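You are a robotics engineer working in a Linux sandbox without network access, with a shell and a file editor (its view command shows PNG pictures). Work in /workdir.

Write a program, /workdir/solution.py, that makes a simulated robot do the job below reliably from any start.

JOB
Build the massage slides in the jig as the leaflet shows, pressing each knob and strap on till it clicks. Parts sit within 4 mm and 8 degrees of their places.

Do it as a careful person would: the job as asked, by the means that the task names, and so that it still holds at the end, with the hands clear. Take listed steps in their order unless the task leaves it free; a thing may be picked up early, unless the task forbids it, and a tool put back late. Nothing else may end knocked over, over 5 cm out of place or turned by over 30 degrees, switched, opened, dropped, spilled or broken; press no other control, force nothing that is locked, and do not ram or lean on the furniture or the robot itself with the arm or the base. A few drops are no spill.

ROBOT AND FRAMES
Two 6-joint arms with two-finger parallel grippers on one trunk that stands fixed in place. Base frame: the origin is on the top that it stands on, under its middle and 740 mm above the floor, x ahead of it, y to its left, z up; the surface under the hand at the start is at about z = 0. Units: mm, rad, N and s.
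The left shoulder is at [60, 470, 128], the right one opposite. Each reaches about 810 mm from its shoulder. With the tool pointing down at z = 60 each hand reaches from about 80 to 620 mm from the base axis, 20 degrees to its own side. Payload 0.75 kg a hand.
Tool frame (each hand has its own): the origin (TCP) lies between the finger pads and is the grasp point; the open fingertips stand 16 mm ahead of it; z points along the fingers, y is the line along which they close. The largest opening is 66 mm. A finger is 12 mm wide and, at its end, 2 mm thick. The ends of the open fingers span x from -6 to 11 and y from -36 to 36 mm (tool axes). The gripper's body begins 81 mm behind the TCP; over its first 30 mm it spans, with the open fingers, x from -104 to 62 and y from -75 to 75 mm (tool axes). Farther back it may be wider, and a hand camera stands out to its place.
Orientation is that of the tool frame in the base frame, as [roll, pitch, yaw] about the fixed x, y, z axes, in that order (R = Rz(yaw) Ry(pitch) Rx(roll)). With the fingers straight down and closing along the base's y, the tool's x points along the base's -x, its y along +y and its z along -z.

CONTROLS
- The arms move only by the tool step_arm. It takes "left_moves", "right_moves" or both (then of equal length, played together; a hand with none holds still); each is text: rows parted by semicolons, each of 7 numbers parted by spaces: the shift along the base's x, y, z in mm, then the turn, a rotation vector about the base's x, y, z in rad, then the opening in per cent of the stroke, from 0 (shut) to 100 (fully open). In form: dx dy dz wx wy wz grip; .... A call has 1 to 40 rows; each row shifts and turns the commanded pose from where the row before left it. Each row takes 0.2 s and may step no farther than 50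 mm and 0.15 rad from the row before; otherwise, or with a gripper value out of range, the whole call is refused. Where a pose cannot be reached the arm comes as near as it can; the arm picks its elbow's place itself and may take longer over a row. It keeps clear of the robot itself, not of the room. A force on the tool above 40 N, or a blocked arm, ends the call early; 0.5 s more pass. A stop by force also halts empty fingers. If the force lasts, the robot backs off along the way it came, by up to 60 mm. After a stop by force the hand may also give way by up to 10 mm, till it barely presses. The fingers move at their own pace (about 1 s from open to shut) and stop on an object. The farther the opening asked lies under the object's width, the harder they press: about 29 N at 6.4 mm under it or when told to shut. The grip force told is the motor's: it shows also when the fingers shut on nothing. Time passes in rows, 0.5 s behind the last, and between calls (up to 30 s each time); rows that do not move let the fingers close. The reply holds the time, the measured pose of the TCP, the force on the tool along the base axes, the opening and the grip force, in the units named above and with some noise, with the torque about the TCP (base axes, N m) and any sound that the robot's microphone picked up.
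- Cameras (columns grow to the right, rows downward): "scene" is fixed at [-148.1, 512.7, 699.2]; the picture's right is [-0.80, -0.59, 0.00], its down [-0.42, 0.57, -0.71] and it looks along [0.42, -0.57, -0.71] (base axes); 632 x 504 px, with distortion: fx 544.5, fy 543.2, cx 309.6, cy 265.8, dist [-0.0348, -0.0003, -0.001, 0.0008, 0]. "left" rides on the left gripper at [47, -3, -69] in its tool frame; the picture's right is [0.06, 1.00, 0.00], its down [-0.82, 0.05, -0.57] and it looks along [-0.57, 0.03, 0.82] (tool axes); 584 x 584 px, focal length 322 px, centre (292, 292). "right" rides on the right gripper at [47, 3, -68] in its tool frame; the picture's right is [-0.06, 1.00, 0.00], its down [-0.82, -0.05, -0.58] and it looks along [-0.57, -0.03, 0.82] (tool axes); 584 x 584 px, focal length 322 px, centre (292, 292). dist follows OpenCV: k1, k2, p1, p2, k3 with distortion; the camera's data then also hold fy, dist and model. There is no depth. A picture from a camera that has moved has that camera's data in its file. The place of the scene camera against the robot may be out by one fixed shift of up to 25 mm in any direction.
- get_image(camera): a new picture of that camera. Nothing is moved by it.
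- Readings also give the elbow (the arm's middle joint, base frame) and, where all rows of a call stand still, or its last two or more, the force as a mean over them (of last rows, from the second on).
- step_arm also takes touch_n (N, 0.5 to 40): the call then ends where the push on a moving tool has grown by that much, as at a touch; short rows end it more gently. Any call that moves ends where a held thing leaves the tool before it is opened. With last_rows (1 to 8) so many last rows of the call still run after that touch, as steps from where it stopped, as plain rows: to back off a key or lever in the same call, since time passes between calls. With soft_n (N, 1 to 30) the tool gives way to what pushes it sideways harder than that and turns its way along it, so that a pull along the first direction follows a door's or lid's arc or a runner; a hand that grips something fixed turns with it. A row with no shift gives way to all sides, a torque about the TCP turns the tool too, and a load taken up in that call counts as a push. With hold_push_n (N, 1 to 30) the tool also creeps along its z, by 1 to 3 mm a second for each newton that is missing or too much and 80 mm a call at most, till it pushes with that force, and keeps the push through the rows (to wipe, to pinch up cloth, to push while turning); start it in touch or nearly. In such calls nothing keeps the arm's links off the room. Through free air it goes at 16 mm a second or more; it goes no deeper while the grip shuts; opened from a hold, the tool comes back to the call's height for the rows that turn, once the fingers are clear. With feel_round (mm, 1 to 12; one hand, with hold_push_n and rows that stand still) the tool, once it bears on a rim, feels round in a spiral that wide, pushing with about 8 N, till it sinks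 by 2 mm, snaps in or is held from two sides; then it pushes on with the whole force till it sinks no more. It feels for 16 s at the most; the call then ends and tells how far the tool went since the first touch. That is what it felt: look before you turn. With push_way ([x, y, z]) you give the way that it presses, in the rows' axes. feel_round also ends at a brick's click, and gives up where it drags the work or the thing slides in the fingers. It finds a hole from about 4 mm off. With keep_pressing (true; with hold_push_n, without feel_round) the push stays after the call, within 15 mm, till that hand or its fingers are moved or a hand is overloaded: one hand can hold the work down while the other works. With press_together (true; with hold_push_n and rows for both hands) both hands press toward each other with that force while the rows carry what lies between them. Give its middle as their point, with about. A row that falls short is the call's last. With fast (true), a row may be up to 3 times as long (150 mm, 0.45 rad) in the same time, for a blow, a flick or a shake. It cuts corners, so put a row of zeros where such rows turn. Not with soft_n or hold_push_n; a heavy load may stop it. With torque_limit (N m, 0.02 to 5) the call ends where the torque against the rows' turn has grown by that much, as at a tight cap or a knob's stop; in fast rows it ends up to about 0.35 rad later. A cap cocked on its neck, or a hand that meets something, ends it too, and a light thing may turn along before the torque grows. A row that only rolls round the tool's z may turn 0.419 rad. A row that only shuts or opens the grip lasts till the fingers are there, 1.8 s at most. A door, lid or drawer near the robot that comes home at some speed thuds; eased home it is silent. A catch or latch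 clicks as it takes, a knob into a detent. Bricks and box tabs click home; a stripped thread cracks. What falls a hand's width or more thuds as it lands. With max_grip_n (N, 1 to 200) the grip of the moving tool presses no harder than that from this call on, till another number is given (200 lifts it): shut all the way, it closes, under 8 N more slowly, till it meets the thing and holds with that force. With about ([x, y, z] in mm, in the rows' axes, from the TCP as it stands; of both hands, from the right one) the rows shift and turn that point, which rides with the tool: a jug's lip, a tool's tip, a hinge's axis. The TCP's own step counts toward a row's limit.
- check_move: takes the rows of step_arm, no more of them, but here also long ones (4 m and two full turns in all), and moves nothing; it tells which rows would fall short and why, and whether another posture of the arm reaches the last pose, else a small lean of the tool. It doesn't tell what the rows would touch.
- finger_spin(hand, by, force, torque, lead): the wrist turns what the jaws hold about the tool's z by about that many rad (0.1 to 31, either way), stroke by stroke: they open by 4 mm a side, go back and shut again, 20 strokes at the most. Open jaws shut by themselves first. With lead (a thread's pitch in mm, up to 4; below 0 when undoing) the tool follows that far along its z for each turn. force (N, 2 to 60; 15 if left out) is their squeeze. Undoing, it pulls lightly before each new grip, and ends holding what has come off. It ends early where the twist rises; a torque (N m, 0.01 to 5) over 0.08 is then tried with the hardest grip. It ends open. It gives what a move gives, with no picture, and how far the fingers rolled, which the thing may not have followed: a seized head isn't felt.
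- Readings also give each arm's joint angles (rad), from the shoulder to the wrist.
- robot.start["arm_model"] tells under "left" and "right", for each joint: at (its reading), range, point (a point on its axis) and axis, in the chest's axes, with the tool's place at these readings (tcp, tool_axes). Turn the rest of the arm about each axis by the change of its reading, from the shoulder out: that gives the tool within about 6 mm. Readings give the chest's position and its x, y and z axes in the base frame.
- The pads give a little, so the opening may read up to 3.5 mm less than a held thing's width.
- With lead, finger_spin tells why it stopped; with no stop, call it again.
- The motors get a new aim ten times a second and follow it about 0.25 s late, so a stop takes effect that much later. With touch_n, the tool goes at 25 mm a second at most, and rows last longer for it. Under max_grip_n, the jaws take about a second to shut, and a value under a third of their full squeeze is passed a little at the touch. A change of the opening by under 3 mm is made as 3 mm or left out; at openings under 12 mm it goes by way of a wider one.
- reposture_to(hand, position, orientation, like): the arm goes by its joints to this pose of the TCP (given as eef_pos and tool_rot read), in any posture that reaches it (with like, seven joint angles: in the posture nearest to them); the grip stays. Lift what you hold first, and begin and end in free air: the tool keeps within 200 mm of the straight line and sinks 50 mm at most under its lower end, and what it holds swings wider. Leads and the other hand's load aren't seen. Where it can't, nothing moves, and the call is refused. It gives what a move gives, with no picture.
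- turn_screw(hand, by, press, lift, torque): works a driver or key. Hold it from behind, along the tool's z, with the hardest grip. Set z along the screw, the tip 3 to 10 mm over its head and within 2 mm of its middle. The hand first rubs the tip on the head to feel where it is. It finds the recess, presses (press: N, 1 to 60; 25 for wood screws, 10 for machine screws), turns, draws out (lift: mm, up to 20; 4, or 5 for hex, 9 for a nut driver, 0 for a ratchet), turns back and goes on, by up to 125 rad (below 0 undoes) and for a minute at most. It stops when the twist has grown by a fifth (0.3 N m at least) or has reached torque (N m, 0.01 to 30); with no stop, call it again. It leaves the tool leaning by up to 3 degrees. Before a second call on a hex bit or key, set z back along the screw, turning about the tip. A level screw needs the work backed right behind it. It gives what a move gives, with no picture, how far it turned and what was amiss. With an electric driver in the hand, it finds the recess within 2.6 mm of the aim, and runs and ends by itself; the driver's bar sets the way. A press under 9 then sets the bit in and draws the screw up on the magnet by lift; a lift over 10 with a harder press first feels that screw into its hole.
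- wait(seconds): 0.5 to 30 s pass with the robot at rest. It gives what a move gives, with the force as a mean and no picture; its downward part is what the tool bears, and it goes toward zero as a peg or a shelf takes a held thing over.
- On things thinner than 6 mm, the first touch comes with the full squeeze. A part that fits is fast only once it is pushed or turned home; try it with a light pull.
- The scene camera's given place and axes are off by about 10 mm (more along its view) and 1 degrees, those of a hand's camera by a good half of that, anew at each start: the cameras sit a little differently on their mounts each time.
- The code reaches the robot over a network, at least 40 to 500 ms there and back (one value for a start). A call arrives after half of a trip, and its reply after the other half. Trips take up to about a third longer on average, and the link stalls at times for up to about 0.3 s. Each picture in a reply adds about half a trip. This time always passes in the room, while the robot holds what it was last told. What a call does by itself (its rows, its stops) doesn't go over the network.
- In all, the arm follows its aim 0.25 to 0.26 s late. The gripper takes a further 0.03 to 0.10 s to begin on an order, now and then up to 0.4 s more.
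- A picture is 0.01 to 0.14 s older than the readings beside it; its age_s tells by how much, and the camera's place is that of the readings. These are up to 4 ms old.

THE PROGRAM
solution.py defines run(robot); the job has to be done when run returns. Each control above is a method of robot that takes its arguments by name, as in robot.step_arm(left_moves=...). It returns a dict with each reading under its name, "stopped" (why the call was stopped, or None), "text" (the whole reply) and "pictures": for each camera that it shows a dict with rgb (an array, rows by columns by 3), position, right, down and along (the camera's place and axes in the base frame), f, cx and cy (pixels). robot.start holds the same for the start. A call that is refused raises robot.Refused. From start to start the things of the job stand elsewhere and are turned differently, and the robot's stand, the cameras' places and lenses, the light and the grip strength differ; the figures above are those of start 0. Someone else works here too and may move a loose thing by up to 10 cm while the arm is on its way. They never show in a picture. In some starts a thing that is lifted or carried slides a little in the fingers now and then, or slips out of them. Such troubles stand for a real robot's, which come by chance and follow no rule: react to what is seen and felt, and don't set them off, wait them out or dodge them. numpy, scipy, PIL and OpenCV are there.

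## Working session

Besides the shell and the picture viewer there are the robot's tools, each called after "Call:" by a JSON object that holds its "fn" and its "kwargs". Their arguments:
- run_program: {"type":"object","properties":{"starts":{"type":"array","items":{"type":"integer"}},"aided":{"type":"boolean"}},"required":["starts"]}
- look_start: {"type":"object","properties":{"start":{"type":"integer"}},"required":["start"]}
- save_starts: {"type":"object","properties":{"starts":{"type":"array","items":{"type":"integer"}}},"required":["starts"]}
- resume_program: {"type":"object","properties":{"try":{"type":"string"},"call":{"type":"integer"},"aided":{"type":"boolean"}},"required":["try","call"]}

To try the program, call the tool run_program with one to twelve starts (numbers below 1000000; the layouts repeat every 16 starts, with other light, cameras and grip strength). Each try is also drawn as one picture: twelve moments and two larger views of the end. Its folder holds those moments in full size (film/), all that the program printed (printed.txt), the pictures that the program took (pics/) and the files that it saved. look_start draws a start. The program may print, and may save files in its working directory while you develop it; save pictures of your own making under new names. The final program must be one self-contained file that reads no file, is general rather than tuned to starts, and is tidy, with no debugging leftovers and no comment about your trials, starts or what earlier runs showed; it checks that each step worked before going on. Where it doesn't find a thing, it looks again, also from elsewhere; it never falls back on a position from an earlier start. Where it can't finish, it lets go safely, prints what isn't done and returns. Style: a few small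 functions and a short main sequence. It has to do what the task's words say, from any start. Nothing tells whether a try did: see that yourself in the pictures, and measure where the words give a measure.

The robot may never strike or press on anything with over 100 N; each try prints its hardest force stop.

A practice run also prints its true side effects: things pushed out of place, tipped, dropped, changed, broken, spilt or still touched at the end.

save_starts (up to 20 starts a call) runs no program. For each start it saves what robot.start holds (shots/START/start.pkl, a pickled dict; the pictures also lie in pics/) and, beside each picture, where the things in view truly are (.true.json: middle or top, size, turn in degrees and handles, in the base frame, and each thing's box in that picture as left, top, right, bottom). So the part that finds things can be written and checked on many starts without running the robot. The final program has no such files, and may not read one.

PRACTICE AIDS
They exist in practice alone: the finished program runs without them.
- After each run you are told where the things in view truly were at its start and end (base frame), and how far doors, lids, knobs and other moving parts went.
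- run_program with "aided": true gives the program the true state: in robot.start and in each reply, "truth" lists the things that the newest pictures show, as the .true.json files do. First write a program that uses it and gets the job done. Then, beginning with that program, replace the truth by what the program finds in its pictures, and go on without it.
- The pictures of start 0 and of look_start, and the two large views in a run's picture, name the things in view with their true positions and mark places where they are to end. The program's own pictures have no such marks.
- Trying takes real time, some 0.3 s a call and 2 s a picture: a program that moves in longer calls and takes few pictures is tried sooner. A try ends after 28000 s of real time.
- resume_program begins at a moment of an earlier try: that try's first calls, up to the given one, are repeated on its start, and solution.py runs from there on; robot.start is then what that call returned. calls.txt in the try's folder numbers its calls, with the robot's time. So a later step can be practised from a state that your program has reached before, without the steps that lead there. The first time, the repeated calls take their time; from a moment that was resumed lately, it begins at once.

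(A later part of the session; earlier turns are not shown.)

```bash
cd /workdir; cat > tmp/reach.py <<'EOF'
import json,glob,pickle,numpy as np
S={'L':np.array([60,470]),'R':np.array([60,-470])}
for s in range(16):
    th=json.load(open(f'shots/{s}/pics/000_scene.true.json'))['things']
    d=pickle.load(open(f'shots/{s}/start.pkl','rb'))
    kn=[t for t in th if 'knob' in t['name']]
    L=np.array([t['centre'][:2] for t in kn[:8]]); R=np.array([t['centre'][:2] for t in kn[8:]])
    dist=lambda P,k:np.linalg.norm(np.atleast_2d(P)-S[k],axis=1)
    st=[t for t in th if 'strap' in t['name']][0]['centre'][:2]
    print(s,'Ltray',L.mean(0).round(),'dL %d-%d dR %d-%d'%(dist(L,'L').min(),dist(L,'L').max(),dist(L,'R').min(),dist(L,'R').max()),'Rtray',R.mean(0).round(),'dR %d-%d'%(dist(R,'R').min(),dist(R,'R').max()),
      'Lsole dL %d dR %d'%(dist(th[0]['centre'][:2],'L')[0],dist(th[0]['centre'][:2],'R')[0]),'Rsole dR %d'%dist(th[1]['centre'][:2],'R')[0],'strap dL %d dR %d'%(dist(st,'L')[0],dist(st,'R')[0]), d['left_eef_pos'],d['right_eef_pos'])
EOF
python3 tmp/reach.py
cat > kin.py <<'EOF'
import numpy as np
from scipy.spatial.transform import Rotation as Rot
class Kin:
    def __init__(s, start, h):
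        m=start['arm_model'][h]; keep=[0,1,3,4,5,6]
        s.at=np.array(m['at'])[keep]; s.pt=np.array(m['point'])[keep]+[0,0,128.]; s.ax=np.array(m['axis'])[keep]
        s.ax/=np.linalg.norm(s.ax,axis=1)[:,None]
        s.T0=np.eye(4); s.T0[:3,:3]=Rot.from_matrix(np.array(m['tool_axes']).T).as_matrix(); s.T0[:3,3]=np.array(m['tcp'])+[0,0,128.]
    def fk(s,q,jac=False):
        T=np.eye(4); A=[];P=[]
        for a,p,d in zip(s.ax,s.pt,q-s.at):
            A.append(T[:3,:3]@a); P.append(T[:3,:3]@p+T[:3,3])
            M=np.eye(4); M[:3,:3]=Rot.from_rotvec(a*d).as_matrix(); M[:3,3]=p-M[:3,:3]@p
            T=T@M
        T=T@s.T0
        if jac:
            A=np.array(A);P=np.array(P)
            return T,np.vstack([np.cross(A,T[:3,3]-P).T,A.T])
        return T
    def ik(s,T,q):
        q=np.array(q,float)
        for i in range(30):
            C,J=s.fk(q,True)
            e=np.r_[T[:3,3]-C[:3,3],Rot.from_matrix(T[:3,:3]@C[:3,:3].T).as_rotvec()]
            dq=np.linalg.solve(J,e); q+=dq*min(1,.3/max(1e-9,abs(dq).max()))
            if abs(dq).max()<1e-7:break
        return q
def mk(p,R):
    T=np.eye(4);T[:3,:3]=R;T[:3,3]=p;return T
def meas(r,h):
    return mk(r[h+'_eef_pos'],Rot.from_euler('xyz',r[h+'_tool_rot']).as_matrix())
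EOF
cat > tmp/j.py <<'EOF'
import sys; sys.path.insert(0,'/workdir')
from kin import *
import pickle, matplotlib; matplotlib.use('Agg'); import matplotlib.pyplot as plt
st=pickle.load(open('shots/0/start.pkl','rb'))
log=pickle.load(open('runs/004_start0/log.pkl','rb'))
k=Kin(st,'left')
QC=[];QM=[];QR=[]
for e in log[1:104]:
    q=np.array(e['r']['left_joint angles'])[[0,1,3,4,5,6]]
    QC.append(k.ik(mk(e['p'],e['R']),q)); QM.append(k.ik(meas(e['r'],'left'),q)); QR.append(q)
QC,QM,QR=map(np.array,(QC,QM,QR))
print('pose-joint diff',(QM-QR).mean(0).round(4),(QM-QR).std(0).round(4))
fig,a=plt.subplots(6,2,figsize=(14,12))
for j in range(6):
    a[j,0].plot(QC[4:,j],'.-');a[j,0].plot(QM[4:,j],'.-');a[j,0].plot(QR[4:,j],'.',ms=2);a[j,1].plot((QM-QC)[4:,j],'.-');a[j,1].grid()
plt.tight_layout();plt.savefig('tmp/a.png',dpi=80)
for e in log:
    if e['kind']=='move' and 'reach' in e['r']['text']: print([l for l in e['r']['text'].split('\n') if 'reach' in l])
    if e['kind']=='move' and e['r']['stopped']: print(e['r']['stopped'])
EOF
python3 tmp/j.py
```

```text
0 Ltray [280. 156.] dL 316-451 dR 630-702 Rtray [ 261. -312.] dR 218-284 Lsole dL 268 dR 811 Rsole dR 299 strap dL 595 dR 889 [329.5, 130.1, 262.7] [266.1, -114.7, 275.4]
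1 Ltray [217. 160.] dL 312-392 dR 598-705 Rtray [ 256. -264.] dR 245-313 Lsole dL 222 dR 880 Rsole dR 189 strap dL 581 dR 829 [299.8, 189.0, 291.0] [341.2, -95.0, 211.8]
2 Ltray [302.  69.] dL 412-530 dR 544-643 Rtray [ 242. -372.] dR 163-254 Lsole dL 250 dR 701 Rsole dR 294 strap dL 425 dR 854 [353.0, 35.2, 210.8] [443.1, -325.1, 213.2]
3 Ltray [178.  98.] dL 365-427 dR 532-633 Rtray [ 231. -360.] dR 162-258 Lsole dL 228 dR 775 Rsole dR 378 strap dL 557 dR 839 [338.0, 106.5, 212.4] [370.9, -192.3, 213.7]
4 Ltray [241. 104.] dL 352-470 dR 568-641 Rtray [ 225. -331.] dR 176-246 Lsole dL 270 dR 789 Rsole dR 358 strap dL 549 dR 720 [347.5, 70.9, 238.7] [296.6, -192.9, 309.1]
5 Ltray [240. -96.] dL 559-635 dR 359-476 Rtray [ 291. -507.] dR 193-293 Lsole dL 447 dR 607 Rsole dR 313 strap dL 641 dR 712 [396.5, 469.8, 266.0] [278.6, -396.3, 269.6]
6 Ltray [274.   2.] dL 468-566 dR 467-575 Rtray [ 283. -410.] dR 190-287 Lsole dL 412 dR 760 Rsole dR 253 strap dL 594 dR 815 [352.5, 35.1, 211.0] [342.6, -358.5, 283.5]
7 Ltray [351. 147.] dL 364-506 dR 642-727 Rtray [ 240. -311.] dR 199-274 Lsole dL 250 dR 819 Rsole dR 283 strap dL 569 dR 810 [323.8, 144.5, 235.8] [326.8, -137.0, 236.8]
8 Ltray [241. 106.] dL 347-470 dR 573-641 Rtray [ 254. -311.] dR 208-289 Lsole dL 489 dR 882 Rsole dR 318 strap dL 528 dR 675 [338.5, 105.8, 249.1] [314.5, -162.9, 259.7]
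9 Ltray [224. 200.] dL 257-379 dR 658-728 Rtray [ 297. -204.] dR 318-384 Lsole dL 290 dR 964 Rsole dR 226 strap dL 468 dR 848 [343.0, 284.4, 241.8] [289.4, -18.9, 211.0]
10 Ltray [303.  98.] dL 386-506 dR 571-670 Rtray [ 224. -306.] dR 191-267 Lsole dL 227 dR 812 Rsole dR 287 strap dL 467 dR 808 [331.8, 125.2, 212.4] [303.5, -182.8, 270.2]
11 Ltray [291. 125.] dL 361-475 dR 589-691 Rtray [ 245. -351.] dR 177-268 Lsole dL 248 dR 782 Rsole dR 296 strap dL 460 dR 816 [345.6, 79.8, 212.0] [319.8, -153.9, 213.3]
12 Ltray [355.  22.] dL 476-599 dR 521-631 Rtray [ 264. -400.] dR 172-264 Lsole dL 358 dR 750 Rsole dR 179 strap dL 621 dR 755 [290.2, 2.1, 211.7] [342.8, -312.2, 262.9]
13 Ltray [230.  10.] dL 460-530 dR 454-568 Rtray [ 316. -409.] dR 220-314 Lsole dL 294 dR 681 Rsole dR 344 strap dL 444 dR 747 [353.3, 31.3, 211.4] [282.3, -309.3, 343.2]
14 Ltray [303. -66.] dL 547-635 dR 410-536 Rtray [ 263. -522.] dR 169-270 Lsole dL 502 dR 675 Rsole dR 314 strap dL 702 dR 672 [395.5, 469.7, 203.6] [351.8, -479.4, 334.0]
15 Ltray [290. 202.] dL 294-417 dR 661-763 Rtray [ 259. -226.] dR 272-352 Lsole dL 293 dR 892 Rsole dR 290 strap dL 497 dR 743 [337.0, 248.1, 261.9] [286.6, -39.4, 211.7]Traceback (most recent call last):
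  File "/workdir/tmp/j.py", line 3, in <module>
    import pickle, matplotlib; matplotlib.use('Agg'); import matplotlib.pyplot as plt
    ^^^^^^^^^^^^^^^^^^^^^^^^^
ModuleNotFoundError: No module named 'matplotlib'
```

View /workdir/tmp/a.png

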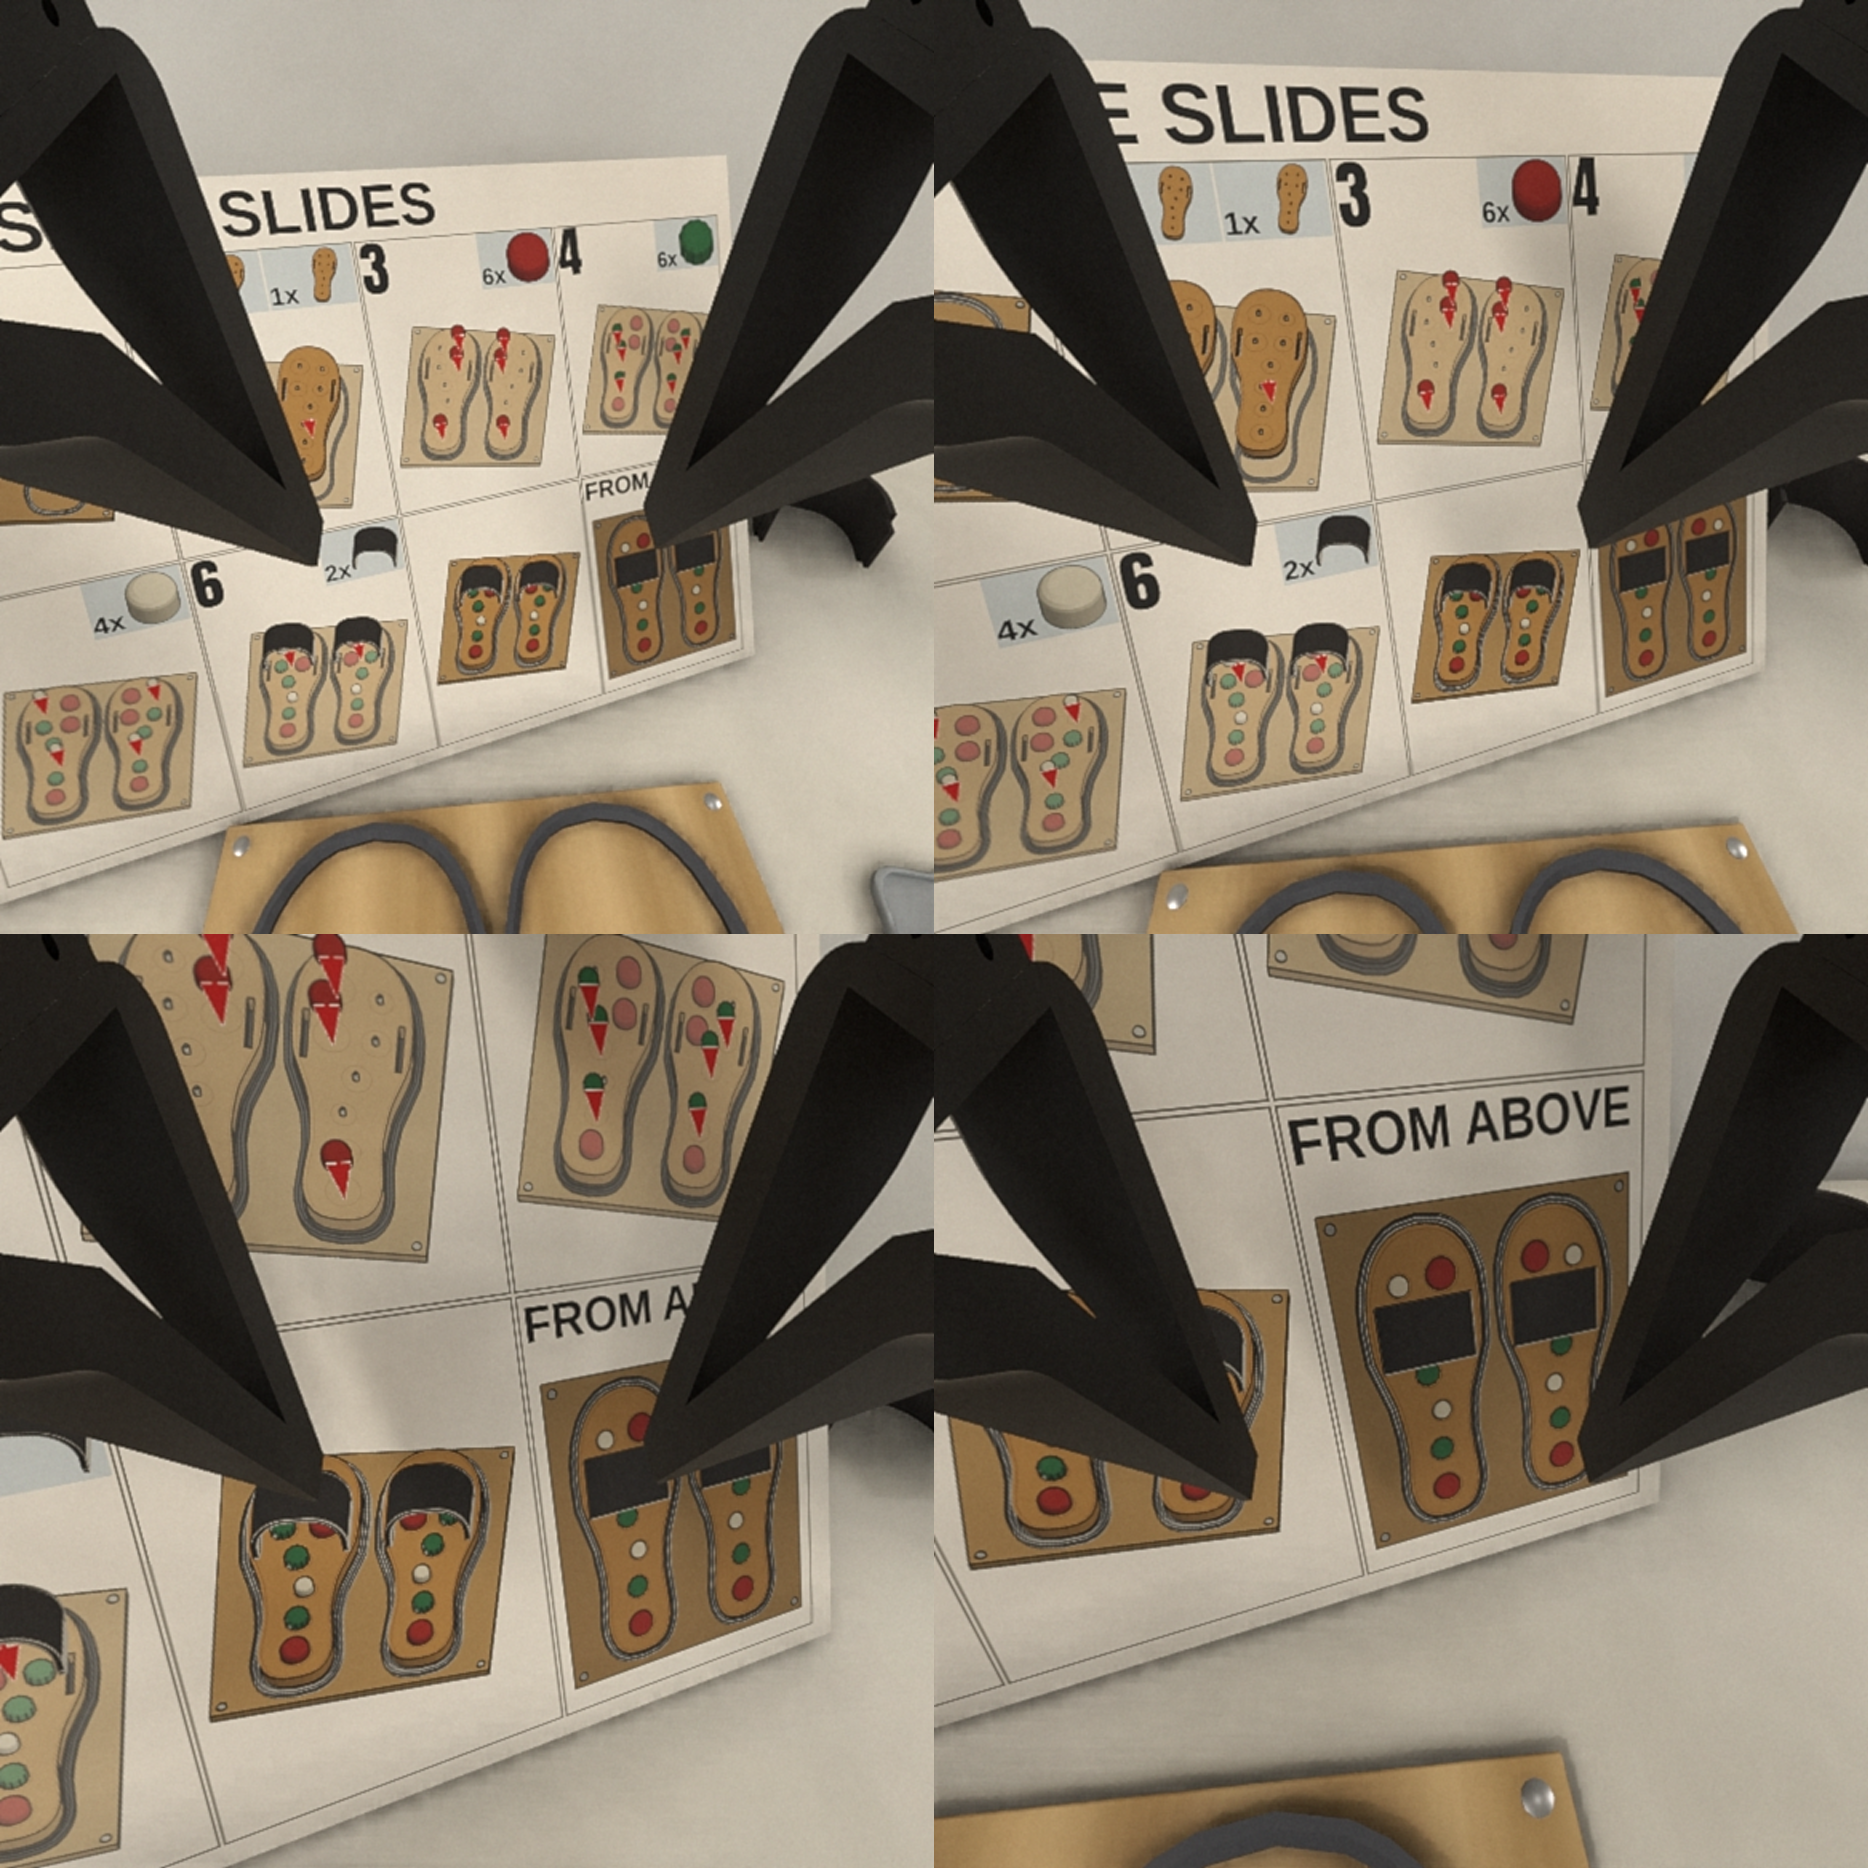

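Call:
{"fn": "save_starts", "kwargs": {"starts": [16,21,37,1005]}}

```text
shots/16: start.pkl, pics/000_scene.true.json, pics/000_right.true.json, pics/000_left.true.json
shots/21: start.pkl, pics/000_scene.true.json, pics/000_right.true.json, pics/000_left.true.json
shots/37: start.pkl, pics/000_scene.true.json, pics/000_right.true.json, pics/000_left.true.json
shots/1005: start.pkl, pics/000_scene.true.json, pics/000_right.true.json, pics/000_left.true.json
```

```bash
cd /workdir; cat > tmp/j.py <<'EOF'
import sys; sys.path.insert(0,'/workdir')
from kin import *
import pickle, json
np.set_printoptions(suppress=True,linewidth=200)
st=pickle.load(open('shots/0/start.pkl','rb'))
log=pickle.load(open('runs/004_start0/log.pkl','rb'))
k=Kin(st,'left')
QC=[];QM=[];QR=[]
for e in log[1:104]:
    q=np.array(e['r']['left_joint angles'])[[0,1,3,4,5,6]]
    QC.append(k.ik(mk(e['p'],e['R']),q)); QM.append(k.ik(meas(e['r'],'left'),q)); QR.append(q)
QC,QM,QR=map(np.array,(QC,QM,QR))
print('pose-joint diff',(QM-QR).mean(0).round(4),(QM-QR).std(0).round(4))
for i in list(range(1,42,2))+list(range(42,103,4)): print(i,((QC[i]-QC[i-1])*1000).round(1),((QM[i]-QC[i])*1000).round(1),((QR[i]-QC[i])*1000).round(1))
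for e in log:
    if e['kind']=='move' and 'reach' in e['r']['text']: print([l for l in e['r']['text'].split('\n') if 'reach' in l])
    if e['kind']=='move' and e['r']['stopped']: print(e['r']['stopped'])
for s in (0,16,5,21,37,1005,13):
    th=json.load(open(f'shots/{s}/pics/000_scene.true.json'))['things']
    d=pickle.load(open(f'shots/{s}/start.pkl','rb'))
    print(s,[(t['centre'],t['yaw']) for t in th[:3]],d['left_eef_pos'],d['pictures']['scene']['position'],d['pictures']['left']['f'],d['pictures']['left']['rgb'].shape)
EOF
python3 tmp/j.py
```

```text
pose-joint diff [ 0.0002 -0.0001 -0.0001 -0.0002  0.0002  0.0002] [0.0006 0.0013 0.0024 0.001  0.0016 0.0008]
1 [  0.  -88.3 178.4  -0.  -90.1  -0.1] [ -0.1 -31.5  51.    1.2 -27.6   1.9] [ -0.2 -26.2  41.    1.2 -21.7   2.2]
3 [ -0.   40.5 -81.8   0.   41.3   0. ] [   0.9 -121.1  233.9   -0.8 -119.6    3.1] [  -0.2 -117.3  226.8   -0.8 -116.5    2.1]
5 [-0. -0.  0. -0. -0. -0.] [ -0.7  -1.6  43.6   0.  -13.7   4.7] [ -0.2  -2.2  43.2  -0.7 -14.    3.5]
7 [-2.4  3.8 -6.9 -0.   3.1 -2.4] [  1.8  -5.3  42.4   0.1 -19.1   5.3] [  2.2  -6.   43.1  -0.7 -21.    4.9]
9 [-2.4  3.9 -7.1 -0.   3.2 -2.4] [  5.2 -13.5  38.2  -0.6 -19.7   6.8] [  4.9 -13.7  36.1  -0.7 -18.3   5.7]
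11 [-2.4  4.  -7.3 -0.   3.3 -2.4] [  5.6 -21.3  45.3  -0.2 -23.7   7.2] [  6.7 -19.6  43.5  -0.7 -22.8   7.4]
13 [-2.4  4.1 -7.5 -0.   3.4 -2.4] [  4.8 -28.3  48.4  -1.6 -25.2   6.4] [  4.4 -27.7  48.3  -0.7 -24.5   6.1]
15 [ 2.3 -4.2  7.6  0.  -3.4  2.3] [  1.6 -23.2  37.2  -1.1 -20.    5.2] [  2.4 -23.7  39.3  -0.7 -22.5   5.1]
17 [ 2.4 -4.   7.4  0.  -3.3  2.4] [ -3.1 -15.7  30.9   0.1 -19.3   0.4] [ -2.3 -15.6  31.5  -0.7 -19.8   1.4]
19 [ 2.4 -3.9  7.2  0.  -3.2  2.4] [ -1.8  -9.2  32.8  -0.9 -19.9   1.8] [ -2.1  -7.7  31.1  -0.7 -18.3   0.7]
21 [ 2.4 -3.8  7.   0.  -3.1  2.4] [ -1.8  -2.3  29.5   0.  -17.3   1.7] [ -1.8  -2.   28.1  -0.7 -15.    0.9]
23 [ 2.4 -3.7  6.8  0.  -3.   2.4] [ -2.2   5.3  26.   -0.6 -16.    1.4] [ -2.6   5.6  26.4  -0.7 -16.    1.1]
25 [ 2.4 -3.7  6.6  0.  -2.9  2.4] [ -1.4  11.7  20.4  -1.7 -12.9   2.2] [ -2.5  10.9  21.2  -0.7 -14.    2.3]
27 [ 2.4 -3.6  6.4  0.  -2.9  2.4] [ -1.6  17.3  24.8  -0.4 -16.6   3.9] [ -2.3  16.1  26.3  -0.7 -16.3   2.4]
29 [ 2.4 -3.5  6.3  0.  -2.8  2.4] [ -2.   18.9  23.9  -1.3 -15.4   1.6] [ -1.2  18.1  23.7  -0.7 -14.7   2.6]
31 [-2.4  3.4 -6.2 -0.   2.7 -2.4] [  0.6  12.   35.   -1.3 -19.6   4.1] [ -0.2  13.1  34.7  -0.7 -19.7   4.6]
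33 [-2.4  3.5 -6.3 -0.   2.8 -2.4] [  3.2   3.4  48.1  -0.4 -25.8   6.7] [  3.7   4.1  47.3  -0.7 -23.3   5.4]
35 [-2.4  3.6 -6.5 -0.   2.9 -2.4] [  3.2  -3.3  46.1   0.3 -24.9   6.6] [  2.5  -3.1  46.2  -0.7 -24.    7.3]
37 [-2.4  3.7 -6.7 -0.   3.  -2.4] [  4.7  -8.3  40.5  -0.8 -20.5   8.3] [  4.4 -10.4  43.4  -0.7 -22.    8.1]
39 [-1.4 -6.5 11.8 -0.  -5.2 -1.4] [  5.3  -7.7  28.2  -1.  -14.7   8.9] [  4.1  -7.7  28.5  -0.7 -13.7   6.9]
41 [-1.4 -6.3 11.4 -0.  -5.1 -1.4] [  7.3   4.1  21.4  -1.9 -12.1   9. ] [  6.9   5.1  20.5  -0.7 -12.5   7.7]
42 [-1.4 -6.2 11.2 -0.  -5.  -1.4] [  4.6   9.8  20.3   0.  -12.1   6.1] [  5.3   9.3  20.3  -0.7 -10.6   8.1]
46 [-1.4 -5.9 10.6 -0.  -4.6 -1.4] [  4.7  16.7  25.1  -2.  -14.5   6.4] [  4.   16.5  26.1  -0.7 -14.5   6.8]
50 [  1.4   6.2 -11.    0.    4.9   1.4] [ -1.1  -8.2  44.6  -2.  -23.    2.7] [ -1.7  -7.7  44.3  -0.7 -23.6   1.1]
54 [  1.4   6.5 -11.8   0.    5.2   1.4] [ -2.3 -29.7  49.1  -0.7 -26.3   1.3] [ -2.2 -30.2  48.2  -0.7 -26.    0.5]
58 [  1.4   6.9 -12.6   0.    5.7   1.4] [ -1.5 -32.9  56.1  -1.7 -28.3   2.1] [ -2.7 -34.2  57.4  -0.7 -29.1   2. ]
62 [  1.3   7.5 -13.7   0.    6.3   1.3] [ -2.4 -31.1  54.3  -1.7 -28.3   1.2] [ -2.1 -31.3  54.6  -0.7 -29.3   1.7]
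66 [-1.3 -7.1 12.9 -0.  -5.8 -1.4] [  3.4  -3.6  27.9  -2.3 -18.1   7.1] [  3.3  -2.2  26.4  -0.7 -17.1   7. ]
70 [-1.4 -6.6 12.  -0.  -5.4 -1.4] [  3.9  17.5  27.1  -2.2 -16.3   5.5] [  2.8  18.8  26.2  -0.7 -16.    5.5]
74 [-0.  -0.3 -4.5  0.   4.8  0. ] [  2.8  16.8  39.7  -1.6 -21.2   6.3] [  2.8  15.   44.   -0.7 -24.    5.5]
78 [-0.  -0.1 -4.8  0.   4.9  0. ] [  2.3  13.8  46.8  -1.7 -25.2   5.7] [  1.8  13.7  46.9  -0.7 -26.5   5.5]
82 [ 0.   0.2  4.6 -0.  -4.8 -0. ] [  1.8  11.2  26.3  -0.6 -14.2   5.3] [  1.8  10.   28.   -2.7 -16.    5.5]
86 [ 0.   0.4  4.4 -0.  -4.7 -0. ] [  2.1   5.6  27.3  -1.6 -15.9   5.7] [  1.8   6.8  26.2  -2.7 -16.    5.5]
90 [ 0.   0.5  4.1 -0.  -4.6 -0. ] [  2.    3.6  28.4  -2.9 -16.8   5.8] [  1.8   3.1  30.4  -2.7 -18.4   5.5]
94 [ 0.   0.6  3.9 -0.  -4.5 -0. ] [  2.1  -0.1  28.1  -2.9 -12.8   5.9] [  1.8  -0.2  29.4  -2.7 -14.1   5.5]
98 [-0.  -0.5 -4.1  0.   4.6  0. ] [  1.7  -0.6  42.   -1.6 -24.4   5.4] [  1.8   0.1  40.4  -2.7 -23.4   5.5]
102 [-0.  -0.4 -4.3  0.   4.7  0. ] [  1.7   2.   43.8  -1.5 -22.9   5.3] [  1.8   1.8  45.2  -2.7 -23.    5.5]
['left hand out of reach, approached as far as the arm can: row 2 (row 2: the arm is stretched; short by 14.0 mm and 0.052 rad)']
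stopped in row 3 (left hand): the force on the tool passed its limit at 40 N (the readings are from after the stop); the commanded pose is now the measured one
stopped in row 3 (left hand): the force on the tool passed its limit at 46 N (the readings are from after the stop); the commanded pose is now the measured one
stopped in row 3 (left hand): the force on the tool passed its limit at 48 N (the readings are from after the stop); the commanded pose is now the measured one
['left hand out of reach, approached as far as the arm can: row 7 (row 7: the arm is stretched; short by 4.0 mm and 0.035 rad)']
stopped in row 1 (left hand): the force on the tool passed its limit at 40 N (the readings are from after the stop); the commanded pose is now the measured one
["left hand out of reach, approached as far as the arm can: row 7 (row 7: the arm would meet the robot's body; short by 3.0 mm and 0.105 rad)"]
stopped in row 3 (left hand): the force on the tool passed its limit at 40 N (the readings are from after the stop); the commanded pose is now the measured one
["left hand out of reach, approached as far as the arm can: row 3 (row 3: the arm would meet the robot's body; short by 2.0 mm and 0.052 rad)"]
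['right hand out of reach, approached as far as the arm can: row 9 (row 9: joint 5 at its end (1 is at the shoulder); short by 13.0 mm and 0.017 rad)']
['right hand out of reach, approached as far as the arm can: row 19 (row 19: joint 5 at its end (1 is at the shoulder); short by 2.0 mm and 0.105 rad)']
0 [([277.0, 312.0, 15.0], 94.0), ([358.0, -502.0, 15.0], 77.0), ([299.0, 129.0, 12.0], -99.0)] [329.5, 130.1, 262.7] [-148.1  512.7  699.2] 322.1 (584, 584, 3)
16 [([277.0, 312.0, 15.0], 94.0), ([358.0, -502.0, 15.0], 77.0), ([299.0, 129.0, 12.0], -99.0)] [327.3, 134.9, 237.1] [-199.8  397.7  768.4] 322.1 (584, 584, 3)
5 [([296.0, 90.0, 15.0], -69.0), ([218.0, -741.0, 15.0], 35.0), ([266.0, -117.0, 12.0], -84.0)] [396.5, 469.8, 266.0] [-377.9  438.8  774.6] 322.1 (584, 584, 3)
21 [([296.0, 90.0, 15.0], -70.0), ([217.0, -741.0, 15.0], 35.0), ([266.0, -117.0, 12.0], -84.0)] [396.7, 469.6, 294.4] [-91.5 439.6 989.3] 322.1 (584, 584, 3)
37 [([296.0, 90.0, 15.0], -70.0), ([217.0, -741.0, 15.0], 35.0), ([266.0, -117.0, 12.0], -84.0)] [396.2, 469.7, 245.0] [-246.1  470.   867.9] 322.1 (584, 584, 3)
1005 [([179.0, 201.0, 15.0], 115.0), ([371.0, -615.0, 15.0], -50.0), ([258.0, -9.0, 12.0], -79.0)] [289.8, 9.3, 211.1] [   47.7 -1152.9   479.6] 322.1 (584, 584, 3)
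13 [([179.0, 201.0, 15.0], 115.0), ([372.0, -615.0, 15.0], -50.0), ([258.0, -9.0, 12.0], -79.0)] [353.3, 31.3, 211.4] [-223.7  653.4  347. ] 322.1 (584, 584, 3)
```

```bash
cd /workdir
mkdir -p src; cat > src/kin.py <<'EOF'
import numpy as np
import cv2
from scipy import ndimage, optimize

# ---------------------------------------------------------------- geometry

def turn(vec):
    return cv2.Rodrigues(np.asarray(vec, float))[0]


def turn_of(R):
    return cv2.Rodrigues(np.ascontiguousarray(R, float))[0].ravel()


def frame(p=(0, 0, 0), R=None):
    T = np.eye(4)
    T[:3, 3] = p
    if R is not None:
        T[:3, :3] = R
    return T


def rot_x(a):
    return np.array([[1, 0, 0], [0, np.cos(a), -np.sin(a)], [0, np.sin(a), np.cos(a)]])


def rot_y(a):
    return np.array([[np.cos(a), 0, np.sin(a)], [0, 1, 0], [-np.sin(a), 0, np.cos(a)]])


def rot_z(a):
    return np.array([[np.cos(a), -np.sin(a), 0], [np.sin(a), np.cos(a), 0], [0, 0, 1]])


def inv(T):
    return frame(-T[:3, :3].T @ T[:3, 3], T[:3, :3].T)


def apply(T, pts):
    return np.asarray(pts, float) @ T[:3, :3].T + T[:3, 3]


def wrap(a):
    return (a + np.pi) % (2 * np.pi) - np.pi


def tool_down(yaw, lean=0.0):
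    """Fingers down; the camera looks toward `yaw`; a positive lean swings it toward the vertical."""
    return rot_z(yaw) @ rot_y(lean) @ np.diag([-1.0, 1.0, -1.0])


# ---------------------------------------------------------------- arm kinematics

UPPER_ARM, FOREARM, HAND = 305.9, 300.0, 199.7
SHOULDER = {'left': np.array([60.0, 470.0, 128.0]), 'right': np.array([60.0, -470.0, 128.0])}
WRIST_TO_TOOL = np.array([[0, 0, 1.0], [0, 1.0, 0], [-1.0, 0, 0]])


def forward(side, q):
    """Tool pose for joints (waist, upper-arm rise, elbow bend, forearm roll, wrist bend, wrist roll)."""
    upper = rot_z(q[0]) @ rot_y(-q[1])
    fore = upper @ rot_y(q[2])
    hand = fore @ rot_x(q[3]) @ rot_y(q[4]) @ rot_x(q[5])
    p = SHOULDER[side] + UPPER_ARM * upper[:, 0] + FOREARM * fore[:, 0] + HAND * hand[:, 0]
    return frame(p, hand @ WRIST_TO_TOOL)


def inverse(side, T):
    """Joints for a tool pose with the elbow up, or None if it is too far."""
    hand = T[:3, :3] @ WRIST_TO_TOOL.T
    d = T[:3, 3] - HAND * hand[:, 0] - SHOULDER[side]
    c = (d @ d - UPPER_ARM ** 2 - FOREARM ** 2) / (2 * UPPER_ARM * FOREARM)
    if abs(c) > 1:
        return None
    waist, bend = np.arctan2(d[1], d[0]), np.arccos(c)
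    rise = np.arctan2(d[2], np.hypot(d[0], d[1])) + np.arctan2(FOREARM * np.sin(bend), UPPER_ARM + FOREARM * c)
    W = (rot_z(waist) @ rot_y(bend - rise)).T @ hand
    return np.array([waist, rise, bend, np.arctan2(W[1, 0], -W[2, 0]),
                     np.arccos(np.clip(W[0, 0], -1, 1)), np.arctan2(W[0, 1], W[0, 2])])
EOF
cat > src/exp1.py <<'EOF'
import pickle
from scipy.spatial.transform import Rotation as Rot
def meas(r,h):
    return frame(r[h+'_eef_pos'],Rot.from_euler('xyz',r[h+'_tool_rot']).as_matrix())
def okq(q):
    return q is not None and q[2]>0.35 and 0.4<q[4]<2.05 and abs(q[5])<2.95 and abs(q[3])<1.5
def run(robot):
    log=[]; cmd={}; rng=np.random.default_rng(1)
    rad=np.radians
    def rec(kind,h,r,**k):
        log.append(dict(kind=kind,h=h,cmd=cmd[h].copy(),r={k:v for k,v in r.items() if k!='pictures'},**k))
    def rep(h,T):
        r=robot.reposture_to(hand=h,position=T[:3,3].tolist(),orientation=Rot.from_matrix(T[:3,:3]).as_euler('xyz').tolist())
        cmd[h]=T; rec('rep',h,r); print(r['text'][-300:]); print('rep err',(meas(r,h)[:3,3]-T[:3,3]).round(1))
    def goq(h,q,g=100,hold=1,tag=''):
        q0=inverse(h,cmd[h]); T1=forward(h,q)
        n=int(max(1,np.ceil(np.linalg.norm(T1[:3,3]-cmd[h][:3,3])/30),np.ceil(abs(q-q0).sum()/0.13)))
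        rows=[];P=cmd[h]
        for i in range(1,n+1):
            T=forward(h,q0+(q-q0)*i/n)
            rows.append(' '.join('%.6f'%v for v in [*(T[:3,3]-P[:3,3]),*turn_of(T[:3,:3]@P[:3,:3].T),g])); P=T
        rows+=['0 0 0 0 0 0 %g'%g]*hold
        for i in range(0,len(rows),40):
            r=robot.step_arm(**{h+'_moves':';'.join(rows[i:i+40])})
            if r['stopped'] or 'reach' in r['text']:
                print('PROBLEM',r['stopped'],[l for l in r['text'].split('\n') if 'reach' in l]); pickle.dump(log,open('log.pkl','wb')); raise SystemExit
        cmd[h]=T1; rec('move',h,r,tag=tag); return r
    def go(h,p,yaw=0,lean=0,**k):
        q=inverse(h,frame(p,tool_down(rad(yaw),rad(lean))))
        if not okq(q): print('skip',p,yaw,lean); return None
        return goq(h,q,**k)
    def pic(h,tag='',cam=None):
        r = robot.wait(seconds=0.5)
        q = robot.get_image(camera=cam or h)
        rec('pic',h,r,tag=tag,pic=q['pictures'][cam or h],truth=q.get('truth'))
    rep('left',frame([330,400,280],tool_down(0)))
    rep('right',frame([330,-400,280],tool_down(0)))
    for h,sg in (('right',-1),('left',1)):
        # friction bands
        for p in ([250,sg*350,150],[330,sg*150,130],[380,sg*60,130]):
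            go(h,p)
            q0=inverse(h,cmd[h])
            for s in (1,-1,1,-1):
                goq(h,q0+s*np.array([.03,.05,.05,.03,.03,.03]),tag='pre'); goq(h,q0,tag='band%d'%s)
        n=0
        while n<26:
            c=np.array([330+rng.uniform(-60,40),(-20 if h=='left' else -20)+rng.uniform(-50,50),0])
            az=np.degrees(np.arctan2(*(c-SHOULDER[h])[[1,0]]))
            yaw=az-160+n*320/25; lean=rng.uniform(-10,30); z=rng.uniform(90,170)
            T=frame([0,0,0],tool_down(rad(yaw),rad(lean))); view=T[:3,:3]@np.array([-.57,0,.82]); view=view/-view[2]
            p=c-view*z*0.6; p[2]=z
            if p[0]>390 or not okq(inverse(h,frame(p,T[:3,:3]))): continue
            go(h,p,yaw,lean,tag='jig'); pic(h,'jig'); n+=1
        go(h,[330,sg*200,200],-sg*90)
        go(h,[330,sg*400,230],0,20); pic(h,'sole')
        t=[t for t in log[-1]['truth'] if t['name'].startswith(h+'-foot')][0]
        c=np.array(t['centre']); c[2]=0
        for d,yaw,lean in [([0,0,140],0,25),([0,0,110],0,33),([0,0,100],0,0),([0,0,100],-90,10),([0,0,100],-140,10),([-40,0,80],0,0),([50,0,80],0,0),([0,0,100],90,10),([0,0,90],120,0)]:
            if go(h,c+d,yaw,lean,tag='sole'): pic(h,'sole')
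        go(h,[330,sg*400,280],0,0)
        for g in (100,80,60,40,30,20,10,0):
            go(h,[450,sg*450,300],0,-60,g=g,hold=4); pic(h,'finger')
        go(h,[300,sg*500,280],0,0)
    pickle.dump(log,open('log.pkl','wb'))
EOF
cat src/kin.py src/exp1.py > solution.py
python3 - <<'EOF'
import sys; sys.path.insert(0,'/workdir')
from solution import *
for s in (0,5):
  st=pickle.load(open(f'/workdir/shots/{s}/start.pkl','rb'))
  for h in ('left','right'):
    T=meas(st,h); q=inverse(h,T); print(q.round(3),st[h+'_joint angles'],abs(forward(h,q)-T).max())
    m=st['arm_model'][h]; P=np.array(m['point']); print(np.linalg.norm(P[3]-P[1]),np.linalg.norm(P[5]-P[3]),np.linalg.norm(P[5]-m['tcp']), (np.array(m['tcp'])-P[5])@np.array(m['tool_axes']).T)
EOF
```

```text
[-0.9    1.082  0.867 -0.     1.8   -0.899] [0.899, 0.291, 0.0, 1.065, 0.002, 1.799, 0.899] 5.684341886080802e-14
305.8877408462131 299.95983064403805 199.71714998967914 [ 4.4160000e-02 -1.8740000e-02  1.9971411e+02]
[1.045e+00 1.165e+00 9.440e-01 1.000e-03 1.805e+00 1.045e+00] [1.044, 0.209, 0.0, 1.14, 0.002, 1.805, 1.044] 1.1368683772161603e-13
305.8889667837008 299.9346762213399 199.71394543196024 [1.6376000e-01 3.8490000e-02 1.9970714e+02]
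[-0.003  1.439  1.324  0.004  1.695 -0.004] [0.002, -0.065, 0.0, 1.52, -0.003, 1.695, 0.003] 5.684341886080802e-14
305.8665395233679 299.97974931651635 199.70993966250154 [8.1770000e-02 2.3720000e-02 1.9971903e+02]
[ 0.327  1.785  1.643 -0.002  1.719  0.326] [0.326, -0.41, 0.0, 1.838, 0.0, 1.721, 0.325] 1.1368683772161603e-13
305.8694165816517 300.08875353801585 199.80513006427037 [ 1.2106000e-01 -4.0820000e-02  1.9980935e+02]
```

Call:
{"fn": "run_program", "kwargs": {"starts": [9], "aided": true}}

```text
start 9: the program ran to its end; ended at 558 s after 327 calls; force stops 0; side effects: none; picture: runs/006_start9/film.png
truly, at the start (base frame, mm): left-foot massage sole middle [350.0, 450.0, 15.0], turned 58.0 degrees; right-foot massage sole middle [272.0, -390.0, 15.0], turned 63.0 degrees; large red knob middle [246.0, 175.0, 12.0], turned -94.0 degrees; ribbed green knob middle [294.0, 171.0, 11.0], turned -94.0 degrees; small white knob middle [250.0, 223.0, 11.0], turned -94.0 degrees; ribbed green knob middle [202.0, 226.0, 11.0], turned -94.0 degrees; large red knob middle [150.0, 182.0, 12.0], turned -94.0 degrees; ribbed green knob middle [198.0, 178.0, 11.0], turned -94.0 degrees; large red knob middle [298.0, 219.0, 12.0], turned -94.0 degrees; small white knob middle [154.0, 230.0, 11.0], turned -94.0 degrees; sandal strap middle [482.0, 266.0, 26.0], turned 173.0 degrees; large red knob middle [354.0, -226.0, 12.0], turned -93.0 degrees; ribbed green knob middle [261.0, -173.0, 11.0], turned -93.0 degrees; small white knob middle [258.0, -221.0, 11.0], turned -93.0 degrees; ribbed green knob middle [308.0, -176.0, 11.0], turned -93.0 degrees; large red knob middle [306.0, -224.0, 12.0], turned -93.0 degrees
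truly, at the end (base frame, mm): left-foot massage sole middle [350.0, 450.0, 15.0], turned 58.0 degrees; right-foot massage sole middle [272.0, -390.0, 15.0], turned 63.0 degrees; large red knob middle [246.0, 175.0, 12.0], turned -94.0 degrees; ribbed green knob middle [294.0, 171.0, 11.0], turned -94.0 degrees; small white knob middle [250.0, 223.0, 11.0], turned -94.0 degrees; ribbed green knob middle [202.0, 226.0, 11.0], turned -94.0 degrees; large red knob middle [150.0, 182.0, 12.0], turned -94.0 degrees; ribbed green knob middle [198.0, 178.0, 11.0], turned -94.0 degrees; large red knob middle [298.0, 219.0, 12.0], turned -94.0 degrees; small white knob middle [154.0, 230.0, 11.0], turned -94.0 degrees; sandal strap middle [482.0, 266.0, 26.0], turned 173.0 degrees; large red knob middle [354.0, -226.0, 12.0], turned -93.0 degrees; ribbed green knob middle [261.0, -173.0, 11.0], turned -93.0 degrees; small white knob middle [258.0, -221.0, 11.0], turned -93.0 degrees; ribbed green knob middle [308.0, -176.0, 11.0], turned -93.0 degrees; large red knob middle [306.0, -224.0, 12.0], turned -93.0 degrees
e: [1.2, 2.9, 1.2]
right_moment: [-0.05, -0.01, 0.02]
right_grip_width: 66.0
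right_gripper_force: 0.1
right_joint angles: [1.1, 0.592, 0.0, 0.756, 0.002, 1.812, 1.1]
right_elbow: [158.1, -277.0, 344.0]
chest position: [-0.0, 0.0, 128.0]
chest axes: [[1.0, 0.0, 0.0], [0.0, 1.0, 0.0], [0.0, 0.0, 1.0]]
rep err [ 4.7 -3.3 -6.7]
1, 4.1]
right_moment: [-0.07, 0.18, 0.03]
right_grip_width: 66.0
right_gripper_force: 0.1
right_joint angles: [0.258, -0.229, 0.0, 1.669, -0.002, 1.728, 0.255]
right_elbow: [50.0, -472.9, 433.8]
chest position: [-0.0, 0.0, 128.0]
chest axes: [[1.0, -0.0001, 0.0], [0.0001, 1.0, 0.0], [0.0, 0.0, 1.0]]
rep err [ 2.9  1.7 -6.7]
```

```bash
cd /workdir; cat > tmp/j.py <<'EOF'
import sys; sys.path.insert(0,'/workdir')
exec(open('src/kin.py').read()); exec(open('src/exp1.py').read())
np.set_printoptions(suppress=True,linewidth=200)
log=pickle.load(open('runs/006_start9/log.pkl','rb'))
prev={}
for e in log:
    h=e['h']; qc=inverse(h,e['cmd']); qm=inverse(h,meas(e['r'],h))
    if e.get('tag','').startswith('band') or e['kind']=='rep': print(h,e.get('tag'),qc[:3].round(2),((qm-qc)*1000).round(1),e['r'][h+'_contact_force'])
    prev[h]=qm
pics=[e for e in log if e['kind']=='pic']
print(len(pics),[ (i,e['h'][0],e['tag']) for i,e in enumerate(pics) if i==0 or e['tag']!=pics[i-1]['tag']])
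ims=[cv2.resize(e['pic']['rgb'][:,:,::-1],(240,240),interpolation=cv2.INTER_AREA) for e in pics[:44:2]]
ims+=[ims[0]*0]*(24-len(ims))
cv2.imwrite('tmp/c.png',np.vstack([np.hstack(ims[i:i+6]) for i in range(0,24,6)]))
EOF
python3 tmp/j.py
```

```text
left None [-0.25  1.63  1.47] [ -7.4 -27.2  -3.3   0.5  -4.1  -6.9] [5.2, -2.0, 2.9]
right None [0.25 1.63 1.47] [  4.8 -23.8   0.1  -2.2   1.5   2.8] [5.8, 2.1, 4.1]
right band1 [0.56 1.79 2.05] [ 4.7  4.7 14.7  1.2  2.2  2.8] [-3.8, -1.4, -2.1]
right band-1 [0.56 1.79 2.05] [  1.9 -18.9   3.9  -3.2  -7.9   2.3] [4.5, 4.0, 0.2]
right band1 [0.56 1.79 2.05] [ 7.7  3.2 17.8  4.1  1.9  6. ] [-4.3, -1.8, -1.4]
right band-1 [0.56 1.79 2.05] [ -3.3 -19.1  -2.1   2.8  -2.2  -0.5] [4.9, 2.8, 0.6]
right band1 [0.87 1.14 1.39] [ 4.6 -8.2  7.6 -0.2  3.1  3.9] [-3.2, -3.5, 0.4]
right band-1 [0.87 1.14 1.39] [ -2.  -41.5  -6.6  -4.5   2.8  -0.7] [4.7, 5.5, -1.2]
right band1 [0.87 1.14 1.39] [ 1.6 -9.2  1.8 -0.4 14.3 -0.1] [-4.5, -4.3, -0.8]
right band-1 [0.87 1.14 1.39] [ -3.9 -37.1   0.2  -4.9  -2.5  -4.4] [5.3, 4.7, -1.2]
right band1 [0.91 0.77 0.8 ] [ 2.1 -8.8 12.6  2.6  2.9  1.4] [-6.7, -8.4, -2.2]
right band-1 [0.91 0.77 0.8 ] [ -0.6 -44.7   4.9  -1.8  -8.3  -2.4] [7.1, 9.7, 0.7]
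right band1 [0.91 0.77 0.8 ] [ 6.2 -3.8 15.2  0.3  3.4  5.6] [-5.6, -7.5, -1.3]
right band-1 [0.91 0.77 0.8 ] [ -2.5 -47.8   0.9  -2.5  -6.7  -3.3] [8.1, 9.4, 0.6]
left band1 [-0.56  1.79  2.05] [-4.9 -2.3 11.1  4.6  1.3 -4.4] [-3.4, 3.0, -1.3]
left band-1 [-0.56  1.79  2.05] [ -5.  -19.4   2.8  -2.7  -9.6  -3.8] [4.9, -3.7, 1.1]
left band1 [-0.56  1.79  2.05] [ 6.2  2.1 15.6  1.6  4.   5.3] [-4.3, 3.8, -2.3]
left band-1 [-0.56  1.79  2.05] [ -3.5 -16.9   3.1  -3.5  -7.9  -2.9] [4.4, -4.4, 1.0]
left band1 [-0.87  1.14  1.39] [ 4.8 -5.3 11.8  1.   2.5  3. ] [-4.0, 4.1, 0.8]
left band-1 [-0.87  1.14  1.39] [ -3.7 -47.9 -17.7  -1.5  -2.2  -6.7] [5.0, -6.2, -0.5]
left band1 [-0.87  1.14  1.39] [ -1.  -14.9  -1.7   2.7  11.6   2.1] [-5.3, 6.2, -1.4]
left band-1 [-0.87  1.14  1.39] [ -0.2 -32.7   4.6   1.2  -3.4   1.3] [3.5, -5.6, -0.1]
left band1 [-0.91  0.77  0.8 ] [ 0.4 -7.  14.4  4.5  3.8  1.9] [-6.6, 9.2, -2.3]
left band-1 [-0.91  0.77  0.8 ] [  0.  -41.7   7.7  -7.9 -10.8   1.5] [7.9, -10.2, -0.3]
left band1 [-0.91  0.77  0.8 ] [ 0.3 -7.9 11.2  1.7  5.8  2. ] [-6.6, 8.5, -1.7]
left band-1 [-0.91  0.77  0.8 ] [ -4.8 -44.9  -2.3  -0.   -5.1  -2.9] [7.6, -10.7, 0.6]
88 [(0, 'r', 'jig'), (26, 'r', 'sole'), (36, 'r', 'finger'), (44, 'l', 'jig'), (70, 'l', 'sole'), (80, 'l', 'finger')]
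```

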